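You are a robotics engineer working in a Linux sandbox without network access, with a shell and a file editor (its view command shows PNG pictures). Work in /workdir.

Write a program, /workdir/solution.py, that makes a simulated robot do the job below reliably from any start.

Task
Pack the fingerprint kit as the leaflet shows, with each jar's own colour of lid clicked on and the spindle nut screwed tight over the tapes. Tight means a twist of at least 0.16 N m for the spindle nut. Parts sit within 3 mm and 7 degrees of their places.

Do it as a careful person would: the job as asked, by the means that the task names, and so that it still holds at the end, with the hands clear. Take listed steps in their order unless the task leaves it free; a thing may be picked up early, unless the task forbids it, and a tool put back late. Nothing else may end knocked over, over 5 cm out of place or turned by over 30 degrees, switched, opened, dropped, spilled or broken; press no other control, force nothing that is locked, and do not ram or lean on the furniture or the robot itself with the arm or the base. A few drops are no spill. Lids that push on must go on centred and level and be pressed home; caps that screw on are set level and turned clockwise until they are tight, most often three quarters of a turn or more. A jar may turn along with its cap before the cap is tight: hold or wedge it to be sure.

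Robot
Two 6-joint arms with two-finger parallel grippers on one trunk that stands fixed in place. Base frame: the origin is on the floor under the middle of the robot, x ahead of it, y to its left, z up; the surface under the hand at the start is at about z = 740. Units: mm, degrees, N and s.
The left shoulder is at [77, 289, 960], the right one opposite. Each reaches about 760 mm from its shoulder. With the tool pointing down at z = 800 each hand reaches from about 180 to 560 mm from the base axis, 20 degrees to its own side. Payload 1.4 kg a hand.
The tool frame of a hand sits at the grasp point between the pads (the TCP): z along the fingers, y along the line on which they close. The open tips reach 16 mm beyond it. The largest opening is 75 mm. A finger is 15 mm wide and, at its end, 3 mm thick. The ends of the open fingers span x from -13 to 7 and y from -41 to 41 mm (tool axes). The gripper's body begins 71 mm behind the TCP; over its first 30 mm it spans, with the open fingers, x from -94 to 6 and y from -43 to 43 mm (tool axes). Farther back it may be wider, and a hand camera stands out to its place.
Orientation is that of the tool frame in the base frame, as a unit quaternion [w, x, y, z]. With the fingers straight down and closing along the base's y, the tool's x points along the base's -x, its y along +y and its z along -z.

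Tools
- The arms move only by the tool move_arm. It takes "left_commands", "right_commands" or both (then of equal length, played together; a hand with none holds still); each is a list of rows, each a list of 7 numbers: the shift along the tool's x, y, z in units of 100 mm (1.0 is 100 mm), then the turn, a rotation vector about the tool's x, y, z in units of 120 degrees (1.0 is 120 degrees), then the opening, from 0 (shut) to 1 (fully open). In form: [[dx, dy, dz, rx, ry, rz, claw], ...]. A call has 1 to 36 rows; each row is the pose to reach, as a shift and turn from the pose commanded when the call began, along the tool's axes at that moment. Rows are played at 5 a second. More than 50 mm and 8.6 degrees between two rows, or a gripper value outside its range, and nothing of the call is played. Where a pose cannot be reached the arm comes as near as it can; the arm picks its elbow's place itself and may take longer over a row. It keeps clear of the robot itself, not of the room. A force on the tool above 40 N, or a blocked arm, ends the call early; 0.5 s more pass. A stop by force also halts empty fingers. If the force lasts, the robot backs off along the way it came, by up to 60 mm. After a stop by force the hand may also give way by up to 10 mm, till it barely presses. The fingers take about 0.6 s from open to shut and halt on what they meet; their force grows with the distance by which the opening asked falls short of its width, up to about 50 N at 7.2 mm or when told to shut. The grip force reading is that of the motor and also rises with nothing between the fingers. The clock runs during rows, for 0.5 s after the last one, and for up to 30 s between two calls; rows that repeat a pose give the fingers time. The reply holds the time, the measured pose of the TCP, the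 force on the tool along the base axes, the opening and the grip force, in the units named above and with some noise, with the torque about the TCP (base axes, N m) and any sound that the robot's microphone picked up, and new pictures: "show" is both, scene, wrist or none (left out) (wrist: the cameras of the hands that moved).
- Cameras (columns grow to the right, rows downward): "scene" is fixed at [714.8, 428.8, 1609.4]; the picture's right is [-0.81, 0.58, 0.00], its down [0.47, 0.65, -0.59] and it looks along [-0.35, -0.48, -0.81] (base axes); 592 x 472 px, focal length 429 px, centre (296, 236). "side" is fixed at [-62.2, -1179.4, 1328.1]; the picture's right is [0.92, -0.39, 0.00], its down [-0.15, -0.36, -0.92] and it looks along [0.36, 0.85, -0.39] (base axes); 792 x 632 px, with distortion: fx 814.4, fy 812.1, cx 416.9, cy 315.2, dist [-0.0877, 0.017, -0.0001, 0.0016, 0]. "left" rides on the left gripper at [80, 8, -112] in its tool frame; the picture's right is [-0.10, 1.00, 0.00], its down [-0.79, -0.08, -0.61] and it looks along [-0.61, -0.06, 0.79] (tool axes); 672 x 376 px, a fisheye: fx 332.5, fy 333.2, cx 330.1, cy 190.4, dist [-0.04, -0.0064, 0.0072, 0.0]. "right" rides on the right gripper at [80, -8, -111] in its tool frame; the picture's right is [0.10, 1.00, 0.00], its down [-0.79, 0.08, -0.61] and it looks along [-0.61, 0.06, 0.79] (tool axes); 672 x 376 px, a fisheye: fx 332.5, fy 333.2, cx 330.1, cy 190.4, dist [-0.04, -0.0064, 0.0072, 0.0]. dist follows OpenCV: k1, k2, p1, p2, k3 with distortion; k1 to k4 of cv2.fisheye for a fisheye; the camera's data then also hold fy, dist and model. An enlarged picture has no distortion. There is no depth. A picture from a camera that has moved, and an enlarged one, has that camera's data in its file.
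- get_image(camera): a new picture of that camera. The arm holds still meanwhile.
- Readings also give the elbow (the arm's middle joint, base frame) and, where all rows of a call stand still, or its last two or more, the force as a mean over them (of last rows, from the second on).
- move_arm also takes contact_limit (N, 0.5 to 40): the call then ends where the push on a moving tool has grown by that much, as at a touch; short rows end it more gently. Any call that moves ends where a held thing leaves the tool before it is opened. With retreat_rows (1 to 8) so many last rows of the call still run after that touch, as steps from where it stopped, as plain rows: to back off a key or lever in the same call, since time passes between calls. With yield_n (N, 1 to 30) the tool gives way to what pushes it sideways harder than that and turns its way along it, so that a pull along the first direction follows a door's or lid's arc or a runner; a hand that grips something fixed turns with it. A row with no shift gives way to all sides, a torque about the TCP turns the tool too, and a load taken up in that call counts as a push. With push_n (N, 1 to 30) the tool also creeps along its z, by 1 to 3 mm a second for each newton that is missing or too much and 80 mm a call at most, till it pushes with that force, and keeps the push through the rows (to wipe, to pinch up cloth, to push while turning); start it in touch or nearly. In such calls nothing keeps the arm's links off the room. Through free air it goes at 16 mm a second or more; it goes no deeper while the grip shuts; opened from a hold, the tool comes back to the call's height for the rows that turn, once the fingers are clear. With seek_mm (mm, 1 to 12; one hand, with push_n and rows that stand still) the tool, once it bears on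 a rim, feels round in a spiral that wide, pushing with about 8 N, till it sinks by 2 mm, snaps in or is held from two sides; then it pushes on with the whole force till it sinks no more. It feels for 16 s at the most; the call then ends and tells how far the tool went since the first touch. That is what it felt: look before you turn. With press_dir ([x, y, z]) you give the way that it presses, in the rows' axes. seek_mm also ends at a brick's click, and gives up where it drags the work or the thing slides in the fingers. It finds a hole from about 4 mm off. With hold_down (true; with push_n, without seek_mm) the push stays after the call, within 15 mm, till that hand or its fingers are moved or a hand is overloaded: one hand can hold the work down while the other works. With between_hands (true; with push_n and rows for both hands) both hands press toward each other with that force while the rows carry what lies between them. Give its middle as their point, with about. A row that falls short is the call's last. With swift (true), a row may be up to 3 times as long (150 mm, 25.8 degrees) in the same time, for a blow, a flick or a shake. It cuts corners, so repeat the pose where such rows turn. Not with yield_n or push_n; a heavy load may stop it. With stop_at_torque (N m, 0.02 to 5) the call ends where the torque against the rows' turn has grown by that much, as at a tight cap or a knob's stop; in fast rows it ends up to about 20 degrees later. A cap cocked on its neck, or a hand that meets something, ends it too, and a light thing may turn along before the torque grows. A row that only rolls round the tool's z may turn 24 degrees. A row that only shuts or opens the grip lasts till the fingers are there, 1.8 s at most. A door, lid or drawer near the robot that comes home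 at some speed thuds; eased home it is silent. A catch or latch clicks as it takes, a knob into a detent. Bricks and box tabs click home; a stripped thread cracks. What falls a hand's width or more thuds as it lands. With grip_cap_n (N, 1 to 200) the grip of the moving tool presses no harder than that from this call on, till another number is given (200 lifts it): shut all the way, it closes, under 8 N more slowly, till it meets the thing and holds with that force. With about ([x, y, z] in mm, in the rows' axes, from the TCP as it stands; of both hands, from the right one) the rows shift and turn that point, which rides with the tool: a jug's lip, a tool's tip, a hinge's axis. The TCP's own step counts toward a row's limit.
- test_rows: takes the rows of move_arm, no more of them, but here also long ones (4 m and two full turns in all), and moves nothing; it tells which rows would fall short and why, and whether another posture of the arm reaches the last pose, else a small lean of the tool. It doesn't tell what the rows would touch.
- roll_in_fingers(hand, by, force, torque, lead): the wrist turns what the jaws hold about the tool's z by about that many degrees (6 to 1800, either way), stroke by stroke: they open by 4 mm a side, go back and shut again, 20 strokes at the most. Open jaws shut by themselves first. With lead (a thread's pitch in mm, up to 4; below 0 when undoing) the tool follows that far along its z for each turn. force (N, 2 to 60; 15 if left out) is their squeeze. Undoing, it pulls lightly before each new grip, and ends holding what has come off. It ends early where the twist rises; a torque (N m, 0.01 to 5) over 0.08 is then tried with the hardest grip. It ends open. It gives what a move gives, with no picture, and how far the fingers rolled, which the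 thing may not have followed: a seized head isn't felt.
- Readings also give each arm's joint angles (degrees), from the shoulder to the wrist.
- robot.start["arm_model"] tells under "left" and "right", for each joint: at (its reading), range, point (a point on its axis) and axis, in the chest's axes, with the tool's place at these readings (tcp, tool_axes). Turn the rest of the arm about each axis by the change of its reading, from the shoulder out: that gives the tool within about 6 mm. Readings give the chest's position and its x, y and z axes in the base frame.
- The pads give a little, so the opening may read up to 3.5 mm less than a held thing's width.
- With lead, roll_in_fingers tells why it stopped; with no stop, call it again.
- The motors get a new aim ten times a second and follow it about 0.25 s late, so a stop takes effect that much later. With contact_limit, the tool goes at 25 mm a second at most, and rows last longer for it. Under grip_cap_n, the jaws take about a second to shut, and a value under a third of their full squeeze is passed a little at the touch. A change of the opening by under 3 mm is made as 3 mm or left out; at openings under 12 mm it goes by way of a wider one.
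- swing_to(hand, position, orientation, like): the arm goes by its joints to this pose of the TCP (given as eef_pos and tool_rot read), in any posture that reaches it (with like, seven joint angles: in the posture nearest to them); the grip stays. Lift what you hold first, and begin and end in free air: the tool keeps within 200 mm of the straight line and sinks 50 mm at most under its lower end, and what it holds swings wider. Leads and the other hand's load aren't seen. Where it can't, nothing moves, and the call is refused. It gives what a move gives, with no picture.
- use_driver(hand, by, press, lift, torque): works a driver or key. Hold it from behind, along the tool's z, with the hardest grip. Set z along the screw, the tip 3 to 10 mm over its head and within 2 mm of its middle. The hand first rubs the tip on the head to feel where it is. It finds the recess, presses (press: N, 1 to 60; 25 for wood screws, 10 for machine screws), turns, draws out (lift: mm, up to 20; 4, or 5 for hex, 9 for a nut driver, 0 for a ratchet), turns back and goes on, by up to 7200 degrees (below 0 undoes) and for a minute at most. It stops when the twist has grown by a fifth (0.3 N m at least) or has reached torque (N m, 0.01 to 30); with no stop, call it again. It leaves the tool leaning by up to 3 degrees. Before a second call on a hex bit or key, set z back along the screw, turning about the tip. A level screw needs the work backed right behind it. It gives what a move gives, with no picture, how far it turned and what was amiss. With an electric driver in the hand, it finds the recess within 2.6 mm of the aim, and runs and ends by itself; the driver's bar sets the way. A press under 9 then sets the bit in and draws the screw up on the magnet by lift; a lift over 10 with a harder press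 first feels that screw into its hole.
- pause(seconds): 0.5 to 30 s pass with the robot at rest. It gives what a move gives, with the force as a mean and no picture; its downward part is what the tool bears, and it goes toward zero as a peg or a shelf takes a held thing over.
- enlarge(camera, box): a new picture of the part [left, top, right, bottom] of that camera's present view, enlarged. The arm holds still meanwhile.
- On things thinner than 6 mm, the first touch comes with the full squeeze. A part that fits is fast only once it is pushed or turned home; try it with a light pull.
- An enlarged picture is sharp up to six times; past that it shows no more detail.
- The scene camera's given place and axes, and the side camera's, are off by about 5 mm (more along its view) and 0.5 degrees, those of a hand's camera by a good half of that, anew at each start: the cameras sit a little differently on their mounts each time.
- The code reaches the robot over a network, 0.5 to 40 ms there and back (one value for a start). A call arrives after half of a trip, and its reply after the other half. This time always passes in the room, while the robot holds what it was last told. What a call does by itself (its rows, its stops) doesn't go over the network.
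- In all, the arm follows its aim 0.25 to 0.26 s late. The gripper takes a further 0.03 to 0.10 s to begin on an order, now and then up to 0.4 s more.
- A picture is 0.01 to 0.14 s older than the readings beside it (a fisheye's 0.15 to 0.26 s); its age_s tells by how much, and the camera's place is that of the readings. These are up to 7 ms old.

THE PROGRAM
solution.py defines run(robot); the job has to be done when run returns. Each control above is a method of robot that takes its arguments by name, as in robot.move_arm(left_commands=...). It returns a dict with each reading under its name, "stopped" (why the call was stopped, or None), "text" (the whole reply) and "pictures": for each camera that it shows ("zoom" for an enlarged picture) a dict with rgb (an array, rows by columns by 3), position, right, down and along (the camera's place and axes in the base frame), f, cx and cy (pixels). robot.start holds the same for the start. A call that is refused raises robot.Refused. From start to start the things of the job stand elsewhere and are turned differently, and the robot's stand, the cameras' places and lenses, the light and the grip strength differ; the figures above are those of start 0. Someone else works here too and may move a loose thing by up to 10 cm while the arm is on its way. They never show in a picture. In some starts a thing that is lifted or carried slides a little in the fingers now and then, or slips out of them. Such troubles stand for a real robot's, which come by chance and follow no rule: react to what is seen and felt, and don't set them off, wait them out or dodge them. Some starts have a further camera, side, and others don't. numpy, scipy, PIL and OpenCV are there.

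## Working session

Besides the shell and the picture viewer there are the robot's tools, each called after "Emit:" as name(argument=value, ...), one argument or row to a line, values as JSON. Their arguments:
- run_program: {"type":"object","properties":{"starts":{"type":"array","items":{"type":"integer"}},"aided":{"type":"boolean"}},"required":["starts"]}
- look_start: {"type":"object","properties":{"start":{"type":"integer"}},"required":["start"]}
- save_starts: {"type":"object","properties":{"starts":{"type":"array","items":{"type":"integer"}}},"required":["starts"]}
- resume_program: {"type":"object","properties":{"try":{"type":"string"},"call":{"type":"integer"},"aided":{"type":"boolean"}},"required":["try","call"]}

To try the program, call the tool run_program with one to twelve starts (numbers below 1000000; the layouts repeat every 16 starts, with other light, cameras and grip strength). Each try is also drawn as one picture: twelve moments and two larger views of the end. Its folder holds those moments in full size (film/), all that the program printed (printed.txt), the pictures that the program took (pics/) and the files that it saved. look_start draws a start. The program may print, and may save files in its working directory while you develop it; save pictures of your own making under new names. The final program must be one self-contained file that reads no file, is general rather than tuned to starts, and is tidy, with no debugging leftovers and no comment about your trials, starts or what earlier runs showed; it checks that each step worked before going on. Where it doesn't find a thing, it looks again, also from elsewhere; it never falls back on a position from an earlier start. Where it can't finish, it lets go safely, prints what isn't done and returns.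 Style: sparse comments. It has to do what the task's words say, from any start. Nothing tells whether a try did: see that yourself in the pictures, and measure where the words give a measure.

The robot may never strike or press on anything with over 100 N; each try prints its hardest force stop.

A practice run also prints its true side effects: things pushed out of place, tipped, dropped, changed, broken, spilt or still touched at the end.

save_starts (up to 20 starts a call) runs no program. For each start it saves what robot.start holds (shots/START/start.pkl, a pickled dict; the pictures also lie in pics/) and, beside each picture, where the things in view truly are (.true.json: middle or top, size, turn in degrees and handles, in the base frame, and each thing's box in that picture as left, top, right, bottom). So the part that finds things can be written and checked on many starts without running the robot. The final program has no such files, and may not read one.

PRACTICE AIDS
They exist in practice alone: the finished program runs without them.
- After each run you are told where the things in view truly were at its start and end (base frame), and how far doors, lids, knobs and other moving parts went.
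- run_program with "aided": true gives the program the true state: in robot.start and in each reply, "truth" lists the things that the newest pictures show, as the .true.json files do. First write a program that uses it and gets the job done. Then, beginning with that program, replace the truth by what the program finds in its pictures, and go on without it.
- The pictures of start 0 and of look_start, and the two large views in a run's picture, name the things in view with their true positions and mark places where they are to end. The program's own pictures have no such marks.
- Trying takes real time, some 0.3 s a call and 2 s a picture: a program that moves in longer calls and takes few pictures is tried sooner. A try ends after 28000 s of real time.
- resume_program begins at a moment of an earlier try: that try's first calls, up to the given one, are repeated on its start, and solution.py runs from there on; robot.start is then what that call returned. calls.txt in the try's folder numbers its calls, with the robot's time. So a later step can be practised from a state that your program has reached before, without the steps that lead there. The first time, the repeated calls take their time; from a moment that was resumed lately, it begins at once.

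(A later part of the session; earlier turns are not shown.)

```bash
cd /workdir && cat src/c1_track.py src/c2_detect.py
```

```text
from b_shapes import *
#MAIN


# ---------------------------------------------------------------- fitting shapes to pictures

STEP = 1e-3
NUDGES = from_twist(np.vstack([np.zeros(6), STEP * np.eye(6)]))


def image_edges(picture, T, rows):
    """Pixels of the edge points and their normals, which point to the darker side where that is known."""
    points = rows[:, 0]
    pixels, ahead, aside = picture.project(apply(T, np.stack([points, points + 0.1 * rows[:, 1], points + 0.1 * rows[:, 2]])))
    normals = unit(ahead - pixels)[:, ::-1] * [-1, 1]
    return pixels, np.where(((aside - pixels) * normals).sum(1, keepdims=True) < 0, -normals, normals)


def pixel_rates(picture, T, points):
    pixels = picture.project(apply(T @ NUDGES, points))
    return np.moveaxis(pixels[1:] - pixels[0], 0, -1) / STEP


def contrast(before, after, darkens):
    step = before - after
    size = np.where(darkens, np.maximum(step.mean(-1), 0), norm(step, axis=-1) / 1.7)
    return size, ((before + after).mean(-1) / 2 + 0.03) ** -0.6


def find_edges(picture, pixels, normals, darkens, reach):
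    """Offsets along the normals to the likeliest edges, and how strong those are."""
    offsets = np.arange(-np.ceil(reach) - 1.5, np.ceil(reach) + 1.6, 0.5)
    line = pixels[:, None] + normals[:, None] * offsets[:, None]
    aside = 1.5 * (normals[:, None, ::-1] * [-1, 1])
    values = sample(picture.linear, np.stack([line - aside, line, line + aside])).mean(0)
    size, gain = contrast(values[:, :-4], values[:, 4:], darkens[:, None])
    offsets = offsets[3:-3]
    peak = (size[:, 1:-1] >= size[:, 2:]) & (size[:, 1:-1] > size[:, :-2])
    strength = np.where(peak, (size * gain)[:, 1:-1], 0)
    j = (np.sqrt(strength) * np.exp(-(offsets / reach) ** 2)).argmax(1)
    i = np.arange(len(j))
    a, b, c = size[i, j], size[i, j + 1], size[i, j + 2]
    return offsets[j] + np.clip(0.25 * (a - c) / np.minimum(a - 2 * b + c, -1e-9), -0.5, 0.5), strength[i, j]


def best_shift(picture, pixels, normals, darkens, spread):
    """The shift in the picture, within the given covariance, that lays most edge points on edges."""
    reach = np.minimum(3.5 * np.sqrt(np.diag(spread)), 200) + 1
    step = max(1.0, np.sqrt(reach.prod()) / 14)
    shift, score = np.zeros(2), 0
    image = picture.linear if step < 2.5 else cv2.GaussianBlur(picture.linear, (0, 0), step / 2.5)
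    for step, reach, image in ((step, reach, image), (max(1.0, step / 3), np.full(2, step), picture.linear)):
        shifts = shift + grid(*[step * np.arange(-n, n + 1) for n in (reach / step).astype(int)])
        spots = pixels + shifts[:, None]
        size, gain = contrast(*sample(image, np.stack([spots - step * normals, spots + step * normals])), darkens)
        scores = (np.minimum(size * gain, 0.35) / 0.35 * picture.holds(spots)).mean(1)
        scores -= 0.006 * (shifts @ np.linalg.inv(spread + np.eye(2)) * shifts).sum(1)
        shift, score = shifts[scores.argmax()], scores.max()
    return shift, score


class Fit:
    """The pose of a shape in a picture, starting from a guess with a known covariance in the shape's frame."""

    FAINT = 0.05

    def __init__(self, picture, shape, guess, spread, others):
        self.picture, self.shape, self.guess, self.others = picture, shape, guess, others
        self.spread = spread + 1e-8 * np.eye(6)
        self.pose, self.count, self.share, self.surprise = guess, 0, 0.0, 0.0
        rows = self.visible(guess)
        self.shown = len(rows) / max(1, len(shape.outline(inverse(guess)[:3, 3])))
        if len(rows) >= 12:
            self.refine(self.search(rows[::len(rows) // 120 + 1]))

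    def visible(self, T):
        rows = self.shape.outline(inverse(T)[:3, 3])
        points = apply(T, rows[:, 0])
        keep = self.picture.holds(self.picture.project(points)) & (points[:, 2] > 20)
        return rows[keep][~self.others.hide(np.zeros(3), points[keep], 1.5)]

    def search(self, rows):
        rates = pixel_rates(self.picture, self.guess, rows[:, 0])
        mean_rate = rates.mean(0)
        shift_spread = mean_rate @ self.spread @ mean_rate.T
        gain = self.spread @ mean_rate.T @ np.linalg.inv(shift_spread + 0.01 * np.eye(2))
        rest = self.spread - gain @ mean_rate @ self.spread
        warp = np.sqrt(np.einsum('nai,ij,naj', rates, rest, rates) / len(rows))
        draws = np.random.default_rng(0).multivariate_normal(np.zeros(6), rest, int(min(40, warp ** 2 / 2)) + 1, check_valid='ignore')
        draws[0] = 0
        found = []
        for draw in draws:
            edges = image_edges(self.picture, self.guess @ from_twist(draw), rows)
            shift, score = best_shift(self.picture, *edges, rows[:, 2].any(1), shift_spread)
            found.append((score, draw, edges[0] + shift))
        _, state, target = max(found, key=lambda item: item[0])
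        for _ in range(2):
            state = state + gain @ (target - image_edges(self.picture, self.guess @ from_twist(state), rows)[0]).mean(0)
        self.reach = np.clip(2 + 1.5 * warp, 3, 12)
        return state

    def refine(self, state):
        prior = np.linalg.inv(self.spread)
        for reach in np.geomspace(self.reach, 2, 3 + int(self.reach / 3)):
            T = self.guess @ from_twist(state)
            rows = self.visible(T)
            if len(rows) < 12:
                return
            pixels, normals = image_edges(self.picture, T, rows)
            offsets, strength = find_edges(self.picture, pixels, normals, rows[:, 2].any(1), reach)
            rates = np.einsum('na,nai->ni', normals, pixel_rates(self.picture, T, rows[:, 0]))
            noise = np.hypot(0.25, 0.1 * norm(rates[:, :3], axis=1))
            trust = np.clip(strength / self.FAINT - 0.7, 0, 1) * min(1, 40 / len(rows)) / noise ** 2
            step = np.zeros(6)
            for scale in (reach / 2, reach / 3, reach / 4, reach / 4):
                weights = trust / (1 + ((offsets - rates @ step) / np.maximum(scale, 1.3 * noise)) ** 2) ** 1.5
                self.information = rates.T @ (weights[:, None] * rates)
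                step = np.linalg.solve(self.information + prior, rates.T @ (weights * offsets) - prior @ state)
            state = to_twist(from_twist(state) @ from_twist(step))
        misses = offsets - rates @ step
        self.pose, self.pull = self.guess @ from_twist(state), rates.T @ (weights * misses)
        self.rows, self.hits = rows, (abs(misses) < 2.5 * noise) & (strength > self.FAINT)
        self.count, self.share = self.hits.sum(), self.hits.mean()
        self.surprise = np.sqrt(state @ prior @ state)
        self.target, self.normals, self.strength = pixels + normals * offsets[:, None], normals, strength


class Belief:
    """One Gaussian over the errors of the arms and cameras and the poses of all things."""

    def __init__(self):
        self.mean, self.cov = np.zeros(0), np.zeros((0, 0))

    def add(self, sigma):
        block = slice(len(self.mean), len(self.mean) + len(sigma))
        self.mean, self.cov = np.pad(self.mean, (0, len(sigma))), np.pad(self.cov, (0, len(sigma)))
        self.fade(block, 0, sigma)
        return block

    def fade(self, block, keep, sigma):
        keep = np.broadcast_to(keep, len(sigma))
        self.mean[block] *= keep
        self.cov[block] *= keep[:, None]
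        self.cov[:, block] *= keep
        self.cov[block, block] += np.diag((1 - keep ** 2) * np.square(sigma))

    def loosen(self, block, sigma):
        self.cov[block, block] += np.diag(np.square(sigma))

    def linearise(self, function, origin=None):
        poses = function(self.mean + np.vstack([0 * self.mean, STEP * np.eye(len(self.mean))]))
        twists = to_twist(inverse(poses[0] if origin is None else origin) @ poses)
        return poses[0], twists[0], (twists[1:] - twists[0]).T / STEP

    def predict(self, function):
        T, _, rates = self.linearise(function)
        return T, rates @ self.cov @ rates.T

    def update(self, function, seen, information, pull=np.zeros(6)):
        start = self.mean
        for _ in range(5):
            _, miss, rates = self.linearise(function, seen)
            gain = self.cov @ rates.T @ np.linalg.inv(np.eye(6) + information @ rates @ self.cov @ rates.T)
            before, self.mean = self.mean, start + gain @ (pull - information @ (miss + rates @ (start - self.mean)))
            if abs(rates @ (self.mean - before)).max() < 0.5:
                break
        self.cov = self.cov - gain @ information @ rates @ self.cov
        self.cov = (self.cov + self.cov.T) / 2
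from c1_track import *
#MAIN


# ---------------------------------------------------------------- finding things by colour

WOOD, GLARE, GREEN, BLACK, WHITE, RED, ORANGE, BLUE, PURPLE, YELLOW, BRASS, HIDDEN = range(12)
COLOURS = np.array([  # warmth, magenta and brightness against the table's, then their spreads
    (0.02, -0.02, -0.05, 0.11, 0.05, 0.45), (-0.16, 0.01, 0.45, 0.07, 0.04, 0.3), (-0.35, -0.115, 0.3, 0.08, 0.035, 0.35),
    (-0.36, 0.02, -0.7, 0.1, 0.06, 0.5), (-0.34, -0.01, 0.7, 0.08, 0.035, 0.35), (0.5, 0.7, -0.4, 0.25, 0.2, 0.55),
    (0.56, 0.08, -0.45, 0.17, 0.09, 0.45), (-0.85, 0.04, -0.15, 0.15, 0.07, 0.4), (-0.4, 0.8, -0.9, 0.2, 0.28, 0.4),
    (0.04, -0.22, 0.6, 0.09, 0.05, 0.22), (0.35, -0.33, -0.15, 0.25, 0.1, 0.5)], np.float32)
OPPONENTS = np.array([(0.707, 0, -0.707), (0.707, -1.414, 0.707), (0.333, 0.333, 0.333)], np.float32).T
WORK_LOW, WORK_HIGH = np.array([150, -620]), np.array([800, 600])


class View:
    """A picture taken from a known place, as a map of colour names."""

    def __init__(self, picture, place, robot_solids):
        self.picture, self.eye, self.to_camera = picture, place[:3, 3], inverse(place)
        shades = np.log(cv2.GaussianBlur(picture.rgb.astype(np.float32), (0, 0), 0.8) + 6) @ OPPONENTS
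        shades -= self.table_shade(shades)
        cost = [(((shades - mean) / spread) ** 2).sum(-1) + 2 * np.log(spread.prod()) for mean, spread in COLOURS.reshape(-1, 2, 3)]
        self.names = np.pad(np.argmin(cost, 0).astype(np.uint8)[1:-1, 1:-1], 1, constant_values=HIDDEN)
        self.cover(robot_solids)

    def cover(self, solids):
        for T, half in zip(solids.frames, solids.half):
            corners = apply(self.to_camera @ T, grid(*[(-1, 0, 1)] * 3) * (half + 2))
            if corners[:, 2].max() > 20:
                hull = cv2.convexHull(self.picture.project(corners[corners[:, 2] > 0]).round().astype(np.int32))
                cv2.fillConvexPoly(self.names, hull, HIDDEN)

    def table_shade(self, shades):
        pixels = self.picture.project(apply(self.to_camera, grid(range(200, 800, 6), range(-500, 550, 6), [TABLE])))
        found = sample(shades, np.vstack([pixels[self.picture.holds(pixels)], self.picture.centre]))
        shade = np.array([0.4, -0.02, 0])
        for _ in range(4):
            weights = np.exp(-(((found - shade)[:, :2] / [0.1, 0.06]) ** 2).sum(1)) + 1e-9
            shade = weights @ found / weights.sum()
        return shade.astype(np.float32)

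    def colours(self, points):
        local = apply(self.to_camera, points)
        u, v = np.moveaxis(np.clip(self.picture.project(local).round(), 0, self.picture.size - 1).astype(int), -1, 0)
        names = np.where(local[..., 2] > 20, self.names[v, u], HIDDEN)
        return names, (names != HIDDEN) * np.minimum(1, self.picture.focal[0] / norm(local, axis=-1)) ** 2


class Patch:
    """The part of a thing that has one colour, as an upright box or cylinder."""

    def __init__(self, colour, half, bottom, top, is_round=True):
        self.colour, self.centre, self.half = colour, (bottom + top) / 2 * Z, np.array([*half, (top - bottom) / 2])
        self.body = Solids([(pose(), Shape().solid(self.centre, self.half, is_round).solids)])
        self.step = np.clip(np.median(self.half) / 3, 4, 16)
        lattice = np.outer(np.arange(100), 1.22074 ** -np.arange(1, 4)) % 1
        self.points = self.centre + (2 * lattice - 1) * (self.half + 2.5 * self.step)

    def match(self, views, poses):
        """How much more of the patch's outline has its colour than of what lies around it."""
        points, sums = apply(poses, self.points), np.zeros((2, 2, len(poses)))
        for view in views:
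            names, weights = view.colours(points)
            if weights.any():
                eyes = np.repeat(apply(inverse(poses), view.eye[None]), len(self.points), 1)
                inside = self.body.hide(eyes.reshape(-1, 3), (3 * self.points - 2 * eyes).reshape(-1, 3)).reshape(names.shape)
                weights = weights * np.array([inside, ~inside])
                sums += [(weights * (names == self.colour)).sum(-1), weights.sum(-1)]
        return sums[0, 0] / (sums[1, 0] + 6) - (sums[0, 1] + 6) / (sums[1, 1] + 12)

    def spots(self, views, height, low, high, taken):
        xs, ys = np.arange(low[0], high[0], self.step), np.arange(low[1], high[1], self.step)
        spots, total, weight = grid(xs, ys, [height]), 0, 0.1
        for names, weights in (view.colours(spots) for view in views):
            total, weight = total + weights * (names == self.colour), weight + weights
        share = (total / weight).reshape(len(xs), len(ys))
        peaks = cv2.blur(share, (3, 3)) - cv2.blur(share, (int(4 * self.half.max() / self.step) | 1,) * 2)
        order = np.argsort(-np.where(taken.distance(spots, 5) > 3, peaks.ravel(), -1))
        return spots[order[:250]]

    def search(self, views, rest, yaws, low, high, taken):
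        """The likeliest poses, each the resting pose turned and shifted on the level, with their scores."""
        centre = apply(rest, self.centre[None])[0]
        spots = self.spots(views, centre[2], low, high, taken)[::1 + len(yaws) // 4]
        place = lambda rows: pose(rows[:, :3]) @ spin(Z, rows[:, 3]) @ pose(-centre) @ rest
        rows = np.array([(*spot, yaw) for spot in spots for yaw in yaws])
        scores, found = self.match(views, place(rows)), []
        while len(rows) and len(found) < 4:
            best = rows[scores.argmax()]
            apart = norm(rows[:, :2] - best[:2], axis=1) > 6 * self.step
            rows, scores = rows[apart], scores[apart]
            moves = grid(*[(-self.step, 0, self.step)] * 2, [0], (-6, 0, 6) if len(yaws) > 1 else [0])
            for scale in (1, 1, 0.5, 0.25):
                near = self.match(views, place(best + scale * moves))
                best = best + scale * moves[near.argmax()]
            found.append((near.max(), place(best[None])[0]))
        return sorted(found, key=lambda item: -item[0])
```

```bash
cd /workdir && cat src/d_arm.py src/e_world.py
```

```text
from c2_detect import *
#MAIN


# ---------------------------------------------------------------- the arms

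FRICTION = np.array([0.04, 0.3, 0.15, 0.55, 0.4, 0.45])
STIFFNESS = np.array([5.2, 6.1, 4.5, 0.38, 0.18, 0.16])
WANDER = np.array([0.06, 0.08, 0.08, 0.12, 0.12, 0.12])
PARKED = np.array([-35, -35, 115, 70, 90, 0], float)
OPEN = 75.0
FINGER = np.array([  # spheres: x, z, radius
    (5, 14.5, 1.5), (-0.5, 14.5, 1.5), (-6, 10, 2), (5, 8, 2), (-12, 4, 2.3), (4.5, 1, 2.5), (-4, 2, 2.5), (-19, -3, 2.8),
    (4, -7, 3.2), (-8, -8, 3), (-25, -11, 3.5), (3.5, -15, 4), (-10, -17, 4), (-33, -21, 5), (2, -24, 5.5), (-15, -27, 6),
    (-42, -31, 7), (0, -35, 8), (-20, -38, 8.5), (-55, -42, 8), (-3, -48, 11), (-25, -52, 11), (-48, -52, 10), (-68, -49, 9),
    (-86, -51, 9)])
HAND = np.vstack([grid(range(-84, 0, 20), (-33, -11, 11, 33), [-70], [11]), grid([-44], [0], (-100, -130, -160), [30]),
                  grid(range(0, 70, 15), [0], [-120], [9]), (-85, 0, -95, 18), (85, 0, -115, 18)])
LIMBS = {1: grid([0], [0], range(135, 270, 65), [42]), 2: np.c_[between((0, 0, 30), (245, 0, 60), 5), np.full(5, 36)],
         3: np.array([(0, 0, 0, 38), (50, 0, -74, 38), (78, 0, -74, 34)])}


def moved(T, spheres):
    points = apply(T, spheres[:, :3])
    return np.concatenate([points, np.broadcast_to(spheres[:, 3:], points.shape[:-1] + (1,))], -1)


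def limb_spheres(side, q):
    frames = links(side, q)
    return np.concatenate([moved(frames[i], spheres) for i, spheres in LIMBS.items()], -2)


def hand_spheres(side, opening):
    x, z, radius = FINGER.T
    hand = HAND + np.outer(HAND[:, 0] >= 0, [0, 8 * side, 0, 0])
    return np.vstack([np.c_[x, sign * (opening / 2 + radius), z, radius] for sign in (1, -1)] + [hand])


class Arm:
    """Moves one arm, and learns how its true pose differs from what its motors read."""

    def __init__(self, robot, belief, name):
        self.robot, self.belief, self.name, self.side = robot, belief, name, SIDES[name]
        self.errors = belief.add(np.repeat([3.5, 0.12, 0.3, 1.0, 1.0], 6))
        self.wander = belief.add(WANDER)
        self.base = belief.add([4, 4, 4, 0.7, 0.7, 0.7])
        self.mount = belief.add([3, 3, 3, 0.3, 0.3, 0.3])
        self.lens = np.array([80, 8 * self.side, -112.0])
        self.leads = np.array([-FRICTION, FRICTION])
        self.play, self.q, self.opening, self.load = np.zeros(6), None, OPEN, None
        self.read(robot.start)
        self.command, self.synced = forward(self.side, self.q), False

    def read(self, reply, path=()):
        get = lambda key: np.array(reply[f'{self.name}_{key}'])
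        q = get('joint angles')[[0, 1, 3, 4, 5, 6]]
        T, turn = forward(self.side, q), Rotation.from_quat(np.roll(get('tool_rot'), -1))
        miss = np.r_[get('eef_pos') - T[:3, 3], (turn * Rotation.from_matrix(T[:3, :3].T)).as_rotvec(degrees=True)]
        rates = jacobian(self.side, q) * np.repeat([np.pi / 180, 1], 3)[:, None]
        q = q + np.linalg.solve(rates.T @ rates + np.eye(6), rates.T @ miss)
        if self.q is not None:
            steps = np.diff(np.vstack([self.q, *path, q]), axis=0)
            for step in steps:
                self.play = np.clip(self.play + step / 0.15, -1, 1)
            self.belief.fade(self.wander, np.exp(-abs(steps).sum(0) / 10 - abs(steps).sum() / 100), WANDER)
        self.q, self.width = q, float(get('gripper_width'))
        self.force, self.torque = get('force'), get('ft_torque')
        self.clock = reply['clock']  #DBG

    def offsets(self, x, q):
        *frames, tool = links(self.side, q)
        reach = np.hypot(*np.moveaxis(np.array(frames + [tool])[..., :2, 3] - shoulder(self.side)[:2], -1, 0))
        hand = (reach[4] + reach[6]) / 2
        weight = np.stack([0 * hand, 11 * reach[2] + 9 * reach[3] + 13 * hand - 33 * reach[1],
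                           9 * (reach[3] - reach[2]) + 13 * (hand - reach[2]), 12 * (hand - reach[3]),
                           700 * np.cos(np.radians(q[..., 4])), 0 * hand], -1) / 1000
        angle = np.radians(q - [0, 30, 90, 50, 90, 0])
        features = np.stack(np.broadcast_arrays(1, self.play, weight, np.sin(angle), np.cos(angle) - 1), -2)
        return (features * x[..., self.errors].reshape(x.shape[:-1] + (5, 6))).sum(-2) + x[..., self.wander]

    def footing(self, x):
        return pose(shoulder(self.side)) @ from_twist(x[..., self.base]) @ pose(-shoulder(self.side))

    def locate(self, x, q=None):
        q = self.q if q is None else q
        return self.footing(x) @ forward(self.side, q + self.offsets(x, q))

    def camera(self, x, picture):
        mount = pose(self.lens) @ from_twist(x[..., self.mount]) @ pose(-self.lens)
        return self.locate(x) @ mount @ inverse(forward(self.side, self.q)) @ picture.nominal

    @property
    def pose(self):
        return self.locate(self.belief.mean)

    def solids(self, whole=True):
        """What hides things from a camera; the hand's own sees only the fingers."""
        groups = [(self.pose, finger_shape(self.width).solids)]
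        if whole:
            limbs = limb_spheres(self.side, backward(self.side, self.pose))
            spheres = np.vstack([limbs, moved(self.pose, hand_spheres(self.side, 0)[-10:])])
            groups.append((pose(), np.c_[spheres[:, [0, 1, 2, 3, 3, 3]], np.ones(len(spheres))]))
        return groups

    def solve(self, T):
        """The readings at which the tool truly has these poses."""
        x = self.belief.mean
        q = true = backward(self.side, inverse(self.footing(x)) @ T)
        for _ in range(3):
            q = true - self.offsets(x, q)
        return q

    def send(self, path, opening=None, hold=0, **options):
        """Plays one row for each set of joint angles; returns the last reply."""
        self.opening = self.opening if opening is None else float(np.clip(opening, 0, OPEN))
        path = np.vstack([path] + [path[-1]] * hold)
        if not np.isfinite(path).all():
            raise Failure('a pose is out of reach')
        for part in np.array_split(path, (len(path) + 35) // 36):
            poses = forward(self.side, part)
            rows = np.c_[to_twist(inverse(self.command) @ poses) / np.repeat([100, 120], 3), np.full(len(part), self.opening / OPEN)]
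            reply = self.robot.move_arm(**{f'{self.name}_commands': rows.tolist()}, **options)
            extra = {k: v for k, v in reply.items() if v and not k.startswith(('left', 'right', 'chest', 'clock', 'pictures', 'text'))}; lines = [l for l in reply['text'].split('\n') if not l.startswith(('left', 'right', 'chest', 'clock'))]  #DBG
            if extra or lines: log('    REPLY', extra, lines)  #DBG
            if reply['stopped']:
                self.read(reply)
                line = np.vstack([between(a, b, 20) for a, b in zip([self.aim, *part], part)])
                poses = forward(self.side, line)
                self.command = poses[norm(poses[:, :3, 3] - reply[f'{self.name}_eef_pos'], axis=1).argmin()]
                self.synced = False
                break
            self.read(reply, part[:-hold - 3])
            self.command = poses[-1]
        return reply

    @property
    def aim(self):
        return backward(self.side, self.command)

    def sync(self):
        """Makes the commanded pose known again after a stop; only for use in free air."""
        if not self.synced:
            self.command = forward(self.side, self.q)
            quaternion = np.roll(Rotation.from_matrix(self.command[:3, :3]).as_quat(), 1)
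            self.read(self.robot.swing_to(hand=self.name, position=self.command[:3, 3].tolist(), orientation=quaternion.tolist()))
            self.synced = True

    def follow(self, *legs, speed=1.0, **options):
        """Runs through legs of joint angles, easing in and out, and leading each joint by its friction at the end."""
        rows = self.aim[None]
        for leg in legs:
            path = np.vstack([rows[-1], leg])
            if not np.isfinite(path).all():
                raise Failure('a pose is out of reach')
            path = np.vstack([np.linspace(a, b, 8, endpoint=False) for a, b in zip(path, path[1:])] + [path[-1]])
            poses = forward(self.side, path)
            steps = to_twist(inverse(poses[:-1]) @ poses[1:])
            clock = np.r_[0, np.cumsum(np.maximum(norm(steps[:, :3], axis=1) / 44, norm(steps[:, 3:], axis=1) / 7.2) / speed + 1e-6)]
            moments = easing(int(clock[-1]) + 3) * clock[-1]
            rows = np.vstack([rows, np.array([np.interp(moments, clock, joint) for joint in path.T]).T])
        rows[-1] += self.lead(rows[-1] - rows[-3])
        return self.send(rows[1:], **options)

    def slide(self, T, point=np.zeros(3), step=12, hold=2, **options):
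        """A straight move that brings a point of the tool to its place; wrist joints that are nearly right stay put."""
        start, goal = self.pose, self.solve(T)
        still = abs(goal - self.q) < [0, 0, 0, 0, 0.6, 0.6]
        near = self.locate(self.belief.mean, np.where(still, self.q, goal))
        way = to_twist(inverse(start) @ pose(locus(T, point) - locus(near, point)) @ near)
        count = int(max(norm(way[:3]), 5 * norm(way[3:])) / step) + 3 if np.isfinite(way).all() else 1
        path = self.solve(start @ from_twist(np.outer(easing(count), way)))
        self.goal = np.where(still, self.q, path[-1])
        return self.send(path + np.where(still, self.aim - path[-1], self.lead(path[-1] - self.q)), hold=hold, **options)

    def lead(self, change):
        share = np.clip(change / 0.06, -1, 1)
        return self.leads.mean(0) + share * (self.leads[1] - self.leads[0]) / 2

    def lower(self, T, point=np.zeros(3), tolerance=np.inf):
        """Comes down to a pose in free air, anew if it lands too far aside, and learns how far the joints trail."""
        for attempt in range(4):
            if attempt:
                self.slide(raised(T, 8), point, hold=0)
            start = self.q
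            if self.slide(T, point)['stopped']:
                raise Failure('the arm was stopped on its way down')
            for j in np.flatnonzero(abs(self.goal - start) > 0.4):
                self.leads[int(self.goal[j] > start[j]), j] += 0.2 * np.clip(self.goal[j] - self.q[j], -0.3, 0.3)
            miss = locus(self.pose, point) - locus(T, point)
            log('    lower', miss, 'dq', self.goal - start, 'err', self.goal - self.q)  #DBG
            if norm(miss[:2]) < tolerance and abs(miss[2]) < 2 * tolerance:
                break

    def bear(self, force=np.zeros(3), torque=np.zeros(3), point=np.zeros(3), rows=1, **options):
        """Aims each joint beyond its reading by as much as gives this force and torque at a point of the tool."""
        rates = jacobian(self.side, backward(self.side, self.pose))
        effort = rates.T @ np.r_[force / 1000, torque + np.cross(self.pose[:3, :3] @ point, force) / 1000]
        return self.send(np.linspace(self.aim, self.q + effort / STIFFNESS, rows + 1)[1:], **options)

    def grip(self, opening, force=200):
        self.send(self.aim[None], opening, hold=2, grip_cap_n=force)
from d_arm import *
#MAIN


# ---------------------------------------------------------------- the kit

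Grip = namedtuple('Grip', 'width tips heading')  # height of the fingertips over the foot; heading None: any
Kind = namedtuple('Kind', 'shape patch foot entry squeeze grips')  # foot: its height at the start; entry: the way into its seat
DEPTH = 20
JARS = Kind(JAR, ((20.5, 20.5), 0, 44), 0, DEPTH, 25, [Grip(42, 25, None)])
LIDS = Kind(LID, ((22.4, 22.4), 0, 15), 0, 10, 50, [Grip(44.8, 2.5, None)])
CARDS = Kind(CARD, ((8, 28), 14, 66, False), 8, DEPTH, 14, [Grip(16, 42, 90), Grip(56, 44, 0)])
TAPES = Kind(TAPE, ((27, 27), 0, 24), 0, 52, 14, [Grip(54, 5, None)])
NUTS = Kind(NUT, ((18, 18), 0, 18), 0, 16, 20, [Grip(36, 4, None)])
TORCHES = Kind(TORCH, ((12.5, 12.5), 0, 84), 0, DEPTH, 20, [Grip(28.8, 64, None)])
LOUPES = Kind(LOUPE, ((19, 19), 0, 40), 0, DEPTH, 20, [Grip(32, 29, None)])
BRUSHES = Kind(BRUSH, ((6, 6), 20, 82), 6, DEPTH, 10, [Grip(24, 112, None)])
WANDS = Kind(WAND, ((8, 8), 82, 102), 6, DEPTH, 20, [Grip(15.8, 80, None)])
KIT = [  # in the leaflet's order: name, kind, colour, place of the foot on the caddy, what it rests on
    ('black jar', JARS, BLACK, (-125, -40, -DEPTH), None),
    ('white jar', JARS, WHITE, (-60, -40, -DEPTH), None),
    ('red jar', JARS, RED, (5, -40, -DEPTH), None),
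    ('black lid', LIDS, BLACK, (-125, -40, 36 - DEPTH), 'black jar'),
    ('white lid', LIDS, WHITE, (-60, -40, 36 - DEPTH), 'white jar'),
    ('red lid', LIDS, RED, (5, -40, 36 - DEPTH), 'red jar'),
    ('white cards', CARDS, WHITE, (66, -40, -DEPTH), None),
    ('black cards', CARDS, BLACK, (104, -40, -DEPTH), None),
    ('ink box', CARDS, BLUE, (142, -40, -DEPTH), None),
    ('lower tape', TAPES, YELLOW, (125, 42, 0), None),
    ('upper tape', TAPES._replace(entry=28), YELLOW, (125, 42, 24), 'lower tape'),
    ('spindle nut', NUTS, BLACK, (125, 42, 48), 'upper tape'),
    ('torch', TORCHES, PURPLE, (-5, 42, -DEPTH), None),
    ('loupe', LOUPES, BRASS, (53, 42, -DEPTH), None),
    ('outer brush', BRUSHES, ORANGE, (-140, 42, -DEPTH), None),
    ('inner brush', BRUSHES, ORANGE, (-98, 42, -DEPTH), None),
    ('wand', WANDS, BLACK, (-56, 42, -DEPTH), None)]


class Thing:
    def __init__(self, belief, name, shape, patch=None):
        self.belief, self.name, self.shape, self.patch = belief, name, shape, patch
        self.block = belief.add(np.ones(6))
        self.base = self.pivot = self.parent = None

    def put(self, T, sigma, parent=None):
        """The uncertainty is in the parent's axes, about the thing's foot or, in a hand, about the TCP."""
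        local = T if parent is None else inverse(parent.pose) @ T
        self.pivot = pose() if isinstance(parent, Arm) else pose(local[:3, 3])
        self.base, self.parent = inverse(self.pivot) @ local, parent
        self.belief.fade(self.block, 0, sigma)

    def local(self, x):
        return self.pivot @ from_twist(x[..., self.block]) @ self.base

    def locate(self, x):
        return self.local(x) if self.parent is None else self.parent.locate(x) @ self.local(x)

    @property
    def pose(self):
        return self.locate(self.belief.mean)

    @property
    def known(self):
        return self.base is not None


class Part(Thing):
    def __init__(self, belief, name, kind, colour, seat, support):
        super().__init__(belief, name, kind.shape, Patch(colour, *kind.patch))
        self.kind, self.seat, self.support = kind, pose(seat), support
        self.is_round, self.done = kind.grips[0].heading is None, False

    def stand(self, T, spread):
        lean = 1.0 if self.kind.foot else 0.05
        self.put(T, [spread, spread, 0.1 + lean / 3, lean, lean, 0.01 if self.is_round else spread])


class FixedCamera:
    def __init__(self, belief, name, picture):
        self.name, self.picture = name, picture
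        self.block = belief.add([7, 7, 7, 0.5, 0.5, 0.5])

    def camera(self, x, picture):
        place = picture.nominal[:3, 3]
        return pose(place) @ from_twist(x[..., self.block]) @ pose(-place) @ picture.nominal


class World:
    """What is known of the things on the table, kept up to date from the cameras."""

    def __init__(self, robot):
        self.robot, self.belief = robot, Belief()
        self.arms = [Arm(robot, self.belief, name) for name in SIDES]
        pictures = robot.start['pictures']
        self.cameras = [FixedCamera(self.belief, name, Picture(pictures[name])) for name in ('scene', 'side') if name in pictures]
        self.caddy = Thing(self.belief, 'caddy', CADDY, Patch(GREEN, (170, 80), TABLE - DECK, 0, False))
        self.leaflet = Thing(self.belief, 'leaflet', LEAFLET, Patch(GREEN, (1, 73), 11, 80, False))
        self.racks = [Thing(self.belief, 'brush rack', BRUSH_RACK), Thing(self.belief, 'card rack', CARD_RACK)]
        self.parts = {row[0]: Part(self.belief, *row) for row in KIT}

    def things(self, *left_out):
        things = [self.caddy, *self.parts.values(), *self.racks, self.leaflet]
        return [thing for thing in things if thing.known and thing not in left_out]

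    def robot_solids(self, source):
        return [(pose(), FURNITURE.solids[1:])] + [group for arm in self.arms for group in arm.solids(whole=arm is not source)]

    def view(self, source, picture):
        return View(picture, source.camera(self.belief.mean, picture), Solids(self.robot_solids(source)))

    def fit(self, source, picture, thing, blinds):
        relative = lambda x: inverse(source.camera(x, picture)) @ thing.locate(x)
        to_camera = inverse(source.camera(self.belief.mean, picture))
        groups = blinds + [(other.pose, other.shape.cores) for other in self.things(thing)]
        fit = Fit(picture, thing.shape, *self.belief.predict(relative), Solids([(to_camera @ T, rows) for T, rows in groups]))
        share, count = (0.55, 60) if thing is self.caddy else (0.36, 20)
        fit.good = fit.share > share + 0.03 * fit.surprise and fit.count >= count and fit.surprise < 9
        log('     ', source.name, thing.name, 'ok' if fit.good else 'NO', 'share', fit.share, 'n', fit.count, 'shown', fit.shown, 'sur', fit.surprise, to_twist(inverse(fit.guess) @ fit.pose)) if fit.count else 0  #DBG
        return fit, relative

    def observe(self, source, picture, things, doubts={}):
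        """Fits each thing to the picture and learns from it; one in doubt may have shifted, if it then fits better."""
        blinds, fits = self.robot_solids(source), {}
        for thing in things:
            fit, relative = self.fit(source, picture, thing, blinds)
            for block, sigma in doubts.get(thing, ()):
                if fit.share < 0.8 or fit.surprise > 4:
                    cov = self.belief.cov.copy()
                    self.belief.loosen(block, sigma)
                    other, _ = self.fit(source, picture, thing, blinds)
                    if other.good and other.share - 0.04 * other.surprise > fit.share - 0.04 * fit.surprise + 0.05:
                        fit = other
                    else:
                        self.belief.cov = cov
            if fit.good:
                self.belief.update(relative, fit.pose, fit.information, fit.pull)
            fits[thing] = fit
            self.draw(picture, fit)  #DBG
        self.save(source, picture)  #DBG
        return fits

    def draw(self, picture, fit):  #DBG
        if not hasattr(picture, 'drawn'): picture.drawn = cv2.resize((255 * (picture.rgb[:, :, ::-1] / 255) ** 0.7).astype(np.uint8), None, fx=1.5, fy=1.5, interpolation=cv2.INTER_CUBIC)  #DBG
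        if fit.count:  #DBG
            for (u, v), hit in zip(picture.project(apply(fit.pose, fit.rows[:, 0])) * 1.5 + 0.25, fit.hits): cv2.circle(picture.drawn, (int(u * 4), int(v * 4)), 3, ((0, 255, 0) if fit.good else (255, 255, 0)) if hit else (0, 0, 255), -1, cv2.LINE_AA, 2)  #DBG
    def dump(self, *args):  #DBG
        robots = [self.robot] + [a.robot for a in self.arms]; self.robot = self.arms[0].robot = self.arms[1].robot = None  #DBG
        def state(o): return {k: v for k, v in vars(o).items() if isinstance(v, (np.ndarray, float, bool, int, type(None)))}  #DBG
        things = [self.caddy, *self.parts.values(), *self.racks, self.leaflet]  #DBG
        name = lambda o: o and o.name  #DBG
        pickle.dump(dict(args=args, belief=state(self.belief), world=state(self), arms=[(state(a), name(a.load)) for a in self.arms], things=[(state(t), name(t.parent)) for t in things]), open('d%03d.pkl' % self.shots, 'wb'))  #DBG
        self.robot, self.arms[0].robot, self.arms[1].robot = robots  #DBG
    def restore(self, file):  #DBG
        d = pickle.load(open(file, 'rb')); things = [self.caddy, *self.parts.values(), *self.racks, self.leaflet]; by = {o.name: o for o in things + self.arms}  #DBG
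        vars(self.belief).update(d['belief']); vars(self).update({k: v for k, v in d['world'].items() if k != 'robot'})  #DBG
        for a, (st, load) in zip(self.arms, d['arms']): st.pop('robot', 0); vars(a).update(st); a.load = by.get(load)  #DBG
        for t, (st, parent) in zip(things, d['things']): vars(t).update(st); t.parent = by.get(parent)  #DBG
        return d['args']  #DBG
    def save(self, source, picture):  #DBG
        self.shots = getattr(self, 'shots', 0) + 1  #DBG
        log('   shot', self.shots, 't', max(float(a.clock) for a in self.arms))  #DBG
        if hasattr(picture, 'drawn'): cv2.imwrite('s%03d.jpg' % self.shots, picture.drawn, [cv2.IMWRITE_JPEG_QUALITY, 85])  #DBG

    def near(self, point, radius):
        things = sorted(self.things(self.caddy, self.leaflet), key=lambda thing: norm(thing.pose[:2, 3] - point[:2]))
        return [self.caddy] * self.caddy.known + [thing for thing in things if norm(thing.pose[:2, 3] - point[:2]) < radius]

    def snap(self, source):
        return Picture(self.robot.get_image(camera=source.name)['pictures'][source.name])

    def zoom(self, source, point, size):
        """An enlarged picture, so many mm wide, around a point; None if the camera doesn't show it."""
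        place = source.camera(self.belief.mean, source.picture)
        local = apply(inverse(place), point[None])
        centre = source.picture.project(local)[0]
        if local[0, 2] < 20 or not source.picture.holds(centre):
            return None
        half = np.minimum(max(size * source.picture.focal[0] / norm(local), source.picture.size[0] / 6), source.picture.size) / 2
        centre = np.clip(centre, half, source.picture.size - half)
        box = [int(value) for value in (*(centre - half), *(centre + half))]
        return Picture(self.robot.enlarge(camera=source.name, box=box)['pictures']['zoom'])

    def look(self, arm, part, doubts):
        """What the hand's camera shows near the tool."""
        arm.picture = self.snap(arm)
        doubts = {part: [(part.block, sigma) for sigma in doubts],
                  self.caddy: [(arm.wander, 4 * WANDER), (self.caddy.block, [6, 6, 0, 0, 0, 2])]}
        return self.observe(arm, arm.picture, self.near(arm.pose[:3, 3], 130), doubts)

    def shows(self, arm, part):
        """Whether the hand's last picture has the part's colour at its place."""
        score = part.patch.match([self.view(arm, arm.picture)], part.pose[None])[0]
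        log('  colour', score)  #DBG
        return score > 0.12

    def watch(self, point, size):
        """What the fixed cameras show near a point."""
        shots = [(camera, self.zoom(camera, point, size)) for camera in self.cameras]
        return [(camera, picture, self.observe(camera, picture, self.near(point, size * 0.6))) for camera, picture in shots if picture]

    def check_mount(self, arm, picture):
        relative = lambda x: inverse(arm.camera(x, picture)) @ arm.locate(x)
        fit = Fit(picture, finger_shape(arm.width), *self.belief.predict(relative), Solids([]))
        if fit.share > 0.6:
            self.belief.update(relative, fit.pose, 0.3 * fit.information, 0.3 * fit.pull)
```

```bash
cd /workdir && cat src/f_survey.py src/g_plan.py
```

```text
from e_world import *
#MAIN


# ---------------------------------------------------------------- the survey

LOOKOUTS = [((250, 330, 965), 0, 0), ((290, 130, 965), -20, 0), ((330, 30, 940), -45, 30), ((370, 90, 935), -110, -15),
            ((430, 170, 945), 60, 0), ((480, 320, 945), 0, 8), ((420, 450, 945), -75, 0), ((280, 480, 965), 10, 0)]
WHOLE = (WORK_LOW, WORK_HIGH)


def around(point, radius):
    return np.maximum(point[:2] - radius, WORK_LOW), np.minimum(point[:2] + radius, WORK_HIGH)


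class Surveyor(World):
    def park(self, arm):
        arm.sync()
        if abs(arm.q - PARKED).max() > 5:
            arm.follow([PARKED], hold=1)

    def tour(self, arm):
        for position, heading, pitch in LOOKOUTS:
            q = arm.solve(tool_pose(np.multiply(position, [1, arm.side, 1]), heading * arm.side, pitch))
            if np.isfinite(q).all():
                arm.follow([np.clip(q, JOINT_LOW, JOINT_HIGH)], hold=2, opening=OPEN)
                yield self.snap(arm)
        self.park(arm)

    def fixed_shots(self):
        shots = [(camera, self.snap(camera)) for camera in self.cameras]
        shots += [(camera, self.zoom(camera, np.array([450, 280 * side, 760]), 700)) for camera in self.cameras for side in (1, -1)]
        return [(camera, picture) for camera, picture in shots if picture]

    def find_caddy(self, shots):
        views = [self.view(*shot) for shot in shots]
        guesses = self.caddy.patch.search(views, pose(DECK * Z), range(0, 180, 12), *WHOLE, Solids([]))
        best, sigma = (0, None), [14, 14, 2, 0.01, 0.01, 5]
        for T in [T @ spin(Z, flip) for _, T in guesses for flip in (0, 180)]:
            for source, picture in shots:
                self.caddy.put(T, sigma)
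                fit, relative = self.fit(source, picture, self.caddy, self.robot_solids(source))
                if fit.good and fit.count * fit.share ** 2 > best[0]:
                    best = fit.count * fit.share ** 2, T, source, picture
        self.caddy.base = None
        if best[0] > 120:
            self.caddy.put(best[1], sigma)
            self.observe(*best[2:], [self.caddy])
        return self.caddy.known

    def survey(self):
        """Looks the table over with all cameras, which also calibrates them, and finds what isn't known yet."""
        for arm in self.arms:
            self.park(arm)
        shots = self.fixed_shots()
        if not (self.caddy.known and any(self.observe(*shot, [self.caddy])[self.caddy].good for shot in shots) or self.find_caddy(shots)):
            for arm in self.arms:
                any(self.find_caddy([(arm, picture)]) for picture in self.tour(arm) if not self.caddy.known)
                self.park(arm)
        if not self.caddy.known:
            raise Failure('the caddy is not to be seen')
        views = []
        for source, picture in shots:
            self.observe(source, picture, [self.caddy])
            views.append(self.view(source, picture))
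        for arm in self.arms:
            for picture in self.tour(arm):
                self.check_mount(arm, picture)
                self.observe(arm, picture, self.things(self.leaflet))
                views.append(self.view(arm, picture))
        self.find_all(views, shots)
        for source, picture in shots:
            self.observe(source, picture, self.things())

    def taken(self, *left_out):
        groups = [(thing.pose, thing.shape.solids) for thing in self.things(*self.racks, *left_out)]
        if self.leaflet.known:
            groups.append((self.leaflet.pose, Shape().solid((150, 101, 100), (165, 225, 200)).solids))
        return Solids(groups)

    def find_all(self, views, shots):
        if not self.leaflet.known:
            rest = pose((TABLE + 3) * Z) @ spin(Y, 30)
            score, T = self.leaflet.patch.search(views, rest, range(-30, 31, 10), (500, -400), (900, 250), self.taken())[0]
            log('leaflet', score, T[:3, 3], yaw_of(T))  #DBG
            self.leaflet.put(T, [6, 6, 1, 0.3, 1, 5])
            for source, picture in shots:
                self.observe(source, picture, [self.leaflet])
            log('leaflet', self.leaflet.pose[:3, 3], yaw_of(self.leaflet.pose))  #DBG
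        for view in views:
            view.cover(Solids([(self.leaflet.pose, LEAFLET.solids[:1] + [0, 0, 0, 3, 8, 5, 0])]))
        spots = grid(range(220, 700, 30), range(-450, 451, 30), [TABLE])
        names, weights = np.moveaxis([view.colours(spots[:, None] + 45 * circle(8)) for view in views], 1, 0)
        self.tabletop = spots[((weights * (names <= GLARE)).sum(0) > 0.5 * weights.sum(0)).all(1)]
        for part in self.parts.values():
            if part.known and not part.done and part.patch.match(views, part.pose[None])[0] < 0.15:
                log('lost', part.name, part.patch.match(views, part.pose[None]))  #DBG
                part.base = None
        missing = [part for part in self.parts.values() if not part.known]
        self.find(views, [part for part in missing if part.kind is not WANDS and (part.kind is not CARDS or part.patch.colour == BLUE)])
        for rack, kinds in zip(self.racks, ((BRUSHES, WANDS), (CARDS,))):
            members = [part for part in self.parts.values() if part.kind in kinds and not part.done]
            feet = [part.pose[:3, 3] for part in members if part.known]
            self.find(views, [part for part in members if not part.known], around(np.mean(feet, 0), 130) if feet else WHOLE)
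            feet = np.array([part.pose[:2, 3] for part in members if part.known])
            if not rack.known and len(feet) == 3:
                along = np.linalg.svd(feet - feet.mean(0))[2][0]
                rack.put(pose([*feet.mean(0), TABLE]) @ spin(Z, np.degrees(np.arctan2(*along[::-1]))), [3, 3, 0.1, 0.05, 0.05, 3])

    def find(self, views, parts, region=WHOLE, least=0.22):
        """Gives the best matches to their parts first, so that things of one colour aren't mixed up."""
        taken = self.taken(*parts)
        found = {part: part.patch.search(views, pose((TABLE + part.kind.foot) * Z), [0] if part.is_round else range(0, 180, 20), *region, taken)
                 for part in parts}
        ranking = sorted(((score, part, T) for part in parts for score, T in found[part]), key=lambda item: -item[0])
        placed = {}
        for score, part, T in ranking:
            if score > least and part not in placed and all(norm(T[:2, 3] - other[:2, 3]) > 30 for other in placed.values()):
                placed[part] = T
                part.stand(T, 3)
                log('found', part.name, score, T[:2, 3], yaw_of(T))  #DBG
        return placed
from f_survey import *
#MAIN


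# ---------------------------------------------------------------- planning

PITCHES = np.arange(-30, 61, 5.0)
PAD = np.array([1.0, 0, 6])
SPARE = 12
Plan = namedtuple('Plan', 'cost arm grip grasp site')


def grasps(grip):
    """Tool poses in a part's frame, by pitch and heading."""
    headings = np.arange(0, 360, 12.0) if grip.heading is None else grip.heading + np.array([0.0, 180])
    turns = tool_pose(np.zeros(3), headings, PITCHES[:, None]) @ pose(-PAD)
    tips = moved(turns, np.insert(FINGER[:2], 1, 0, axis=1))
    return raised(turns, grip.tips - (tips[..., 2] - tips[..., 3]).min(-1))


def hover_height(part, grip):
    return part.shape.spheres[:, 2].max() - grip.tips + 30


def heading_of(T):
    return np.degrees(np.arctan2(-T[0, 1], T[1, 1]))


def arc(side, start, end):
    """Tool poses that swing about the shoulder and keep what is held upright."""
    ends, leans = [], []
    for T in (start, end):
        x, y, _ = T[:3, 3] - shoulder(side)
        swing = np.degrees(np.arctan2(y, x))
        ends.append([swing, np.hypot(x, y), T[2, 3], swing + wrap(heading_of(T) - swing)])
        leans.append(spin(Z, -heading_of(T)) @ pose(turn=T[:3, :3]))
    share = np.linspace(0, 1, 16)
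    swing, radius, height, heading = np.linspace(*ends, len(share)).T
    position = shoulder(side) * [1, 1, 0] + np.c_[radius * np.cos(np.radians(swing)), radius * np.sin(np.radians(swing)), height]
    return pose(position) @ spin(Z, heading) @ leans[0] @ from_twist(np.outer(share, to_twist(inverse(leans[0]) @ leans[1])))


class Planner(Surveyor):
    def obstacles(self, arm, *left_out):
        other = next(other for other in self.arms if other is not arm)
        hand = moved(forward(other.side, PARKED), hand_spheres(other.side, OPEN))
        low, high = hand[:, :3].min(0) - 20, hand[:, :3].max(0) + 20
        groups = [(pose(), FURNITURE.solids), (pose(), Shape().solid((low + high) / 2, (high - low) / 2).solids)]
        return groups + [(thing.pose, thing.shape.solids) for thing in self.things(*left_out)]

    def gaps(self, arm, poses, spheres, obstacles):
        """How far the spheres that ride on the tool, and those of the limbs, are from the obstacles."""
        spheres = np.concatenate([moved(poses, spheres), limb_spheres(arm.side, backward(arm.side, poses))], -2)
        return obstacles.distance(spheres[..., :3], 80) - spheres[..., 3], norm(spheres[..., :3] - poses[..., None, :3, 3], axis=-1)

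    def rate(self, arm, poses, opening, lift, groups):
        """The cost of lowering the hand to each of these poses; infinite where it can't be done."""
        flat = poses.reshape(-1, 4, 4)
        q, cost = arm.solve(flat), np.full(len(flat), np.inf)
        usable = (slack(q) > 2) & (slack(arm.solve(raised(flat, lift))) > 0)
        q, stack = q[usable], raised(flat[usable][:, None], np.linspace(0, lift, 4))
        if usable.any():
            gaps, far = self.gaps(arm, stack, hand_spheres(arm.side, opening), Solids(groups))
            room = (gaps / (1.5 + 0.04 * far)).min(1)
            strain = (np.maximum(50 - q[:, 2], 0) / 12) ** 2 + (np.maximum(10 - slack(q), 0) / 4) ** 2 + ((q[:, 4] - 90) / 25) ** 2
            strain += (q[:, 5] / 120) ** 2 + (lean_of(flat[usable] @ DOWN) / 30) ** 2
            cost[usable] = np.where(room.min(1) > 0.4, strain + 3 * np.maximum(2.5 - room.min(1), 0) ** 2 + np.maximum(2.5 - room, 0).mean(1) * 10, np.inf)
        return cost.reshape(poses.shape[:-2])

    def rate_grasps(self, part, T, lift):
        """For each arm and grip, the costs of taking or leaving the part at this pose, by pitch and heading."""
        costs = {}
        for arm in self.arms:
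            for grip in part.kind.grips:
                palm = moved(grasps(grip), HAND)
                fits = (Solids([(pose(), part.shape.solids)]).distance(palm[..., :3]) - palm[..., 3]).min(-1) > 3
                cost = self.rate(arm, T @ grasps(grip), grip.width + SPARE, max(lift, hover_height(part, grip)), self.obstacles(arm, part))
                costs[arm, grip] = np.where(fits, cost, np.inf)
        return costs

    def plan(self, part):
        """The best way to take a part to its seat, or else to a free site from which it can be taken there."""
        def join(first, second, extra=0, site=None):
            totals = {key: first[key] + second[key].min(1, keepdims=True) + extra for key in first}
            arm, grip = key = min(totals, key=lambda key: totals[key].min())
            return Plan(totals[key].min(), arm, grip, grasps(grip).reshape(-1, 4, 4)[totals[key].argmin()], site)

        source = self.rate_grasps(part, part.pose, 0)
        seat = self.rate_grasps(part, self.caddy.pose @ part.seat, part.kind.entry + 25)
        best = join(source, seat)
        log('direct', best.cost)  #DBG
        if best.cost > 20 and part.kind not in (BRUSHES, WANDS):
            for site in self.free_sites(part):
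                relay = self.rate_grasps(part, site, 0)
                best = min(best, join(source, relay, join(relay, seat).cost + 8, site), key=lambda plan: plan.cost)
        if not np.isfinite(best.cost):
            raise Failure('no grip reaches it')
        log('plan', part.name, best.cost, best.arm.name, best.grip, 'pitch', np.degrees(np.arcsin(-best.grasp[2, 0])), 'heading', heading_of(part.pose @ best.grasp), 'site', None if best.site is None else best.site[:2, 3], 'q', best.arm.solve(part.pose @ best.grasp))  #DBG
        return best

    def free_sites(self, part):
        solids = Solids([(pose(), FURNITURE.solids[1:])] + [(thing.pose, thing.shape.solids) for thing in self.things(part)])
        room = solids.distance(self.tabletop + 20 * Z, 100)
        reach = np.max([norm(self.tabletop[:, :2] - shoulder(side)[:2], axis=1) for side in (1, -1)], 0)
        merit, sites = np.where(room > 50, room - np.maximum(reach, 450) / 3, -np.inf), []
        while len(sites) < 8 and np.isfinite(merit).any():
            sites.append(self.tabletop[merit.argmax()])
            merit[norm(self.tabletop - sites[-1], axis=1) < 70] = -np.inf
        return pose(np.reshape(sites, (-1, 3)))

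    def travel(self, arm, goal, opening=None):
        """Takes the tool up, across and down to a pose, clear of everything."""
        arm.sync()
        start, load = arm.pose, arm.load
        spheres = hand_spheres(arm.side, max(arm.width, opening or 0))
        if load:
            spheres = np.vstack([spheres, moved(load.local(self.belief.mean), load.shape.spheres)])
        obstacles, best = Solids(self.obstacles(arm, load)), (-np.inf, None)
        lowest = min(start[2, 3], goal[2, 3])
        for height, radius in grid(np.arange(lowest, 1120, 25), (800, 540, 440, 360)):
            tops = []
            for T in (start, goal):
                out = (T[:3, 3] - shoulder(arm.side)) * [1, 1, 0]
                tops.append(pose(max(height - T[2, 3], 0) * Z - unit(out) * max(norm(out) - radius, 0)) @ T)
            legs = [arc(arm.side, a, b) for a, b in zip([start, *tops], [*tops, goal])]
            paths = [arm.solve(leg[1:]) for leg in legs]
            if slack(np.vstack(paths)).min() > min(0, slack(arm.q)) - 1:
                gaps = self.gaps(arm, np.array(legs), spheres, obstacles)[0].min(-1)
                wanted = np.minimum(20, np.array([gaps[0, 0], gaps[2, -1]]) - 2)
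                shortfall = min(gaps[0].min() - wanted[0], gaps[1].min() - 20, gaps[2].min() - wanted[1])
                if shortfall > best[0]:
                    best = shortfall, [path for path, leg in zip(paths, legs) if norm(leg[0] - leg[-1]) > 0.01]
                if shortfall >= 0:
                    break
        log('  travel', arm.name, goal[:3, 3], 'via', height, radius, 'short', best[0])  #DBG
        if best[0] < -2: self.dump(arm.name, goal, opening)  #DBG
        if best[0] < -12:
            raise Failure('the way there is blocked')
        if arm.follow(*best[1], opening=opening, hold=2, speed=0.8 if load else 1)['stopped']:
            raise Failure('the arm was stopped on its way')

    def park(self, arm):
        arm.sync()
        if self.leaflet.known and arm.pose[2, 3] < 925:
            self.travel(arm, arm.locate(self.belief.mean, PARKED))
        super().park(arm)
```

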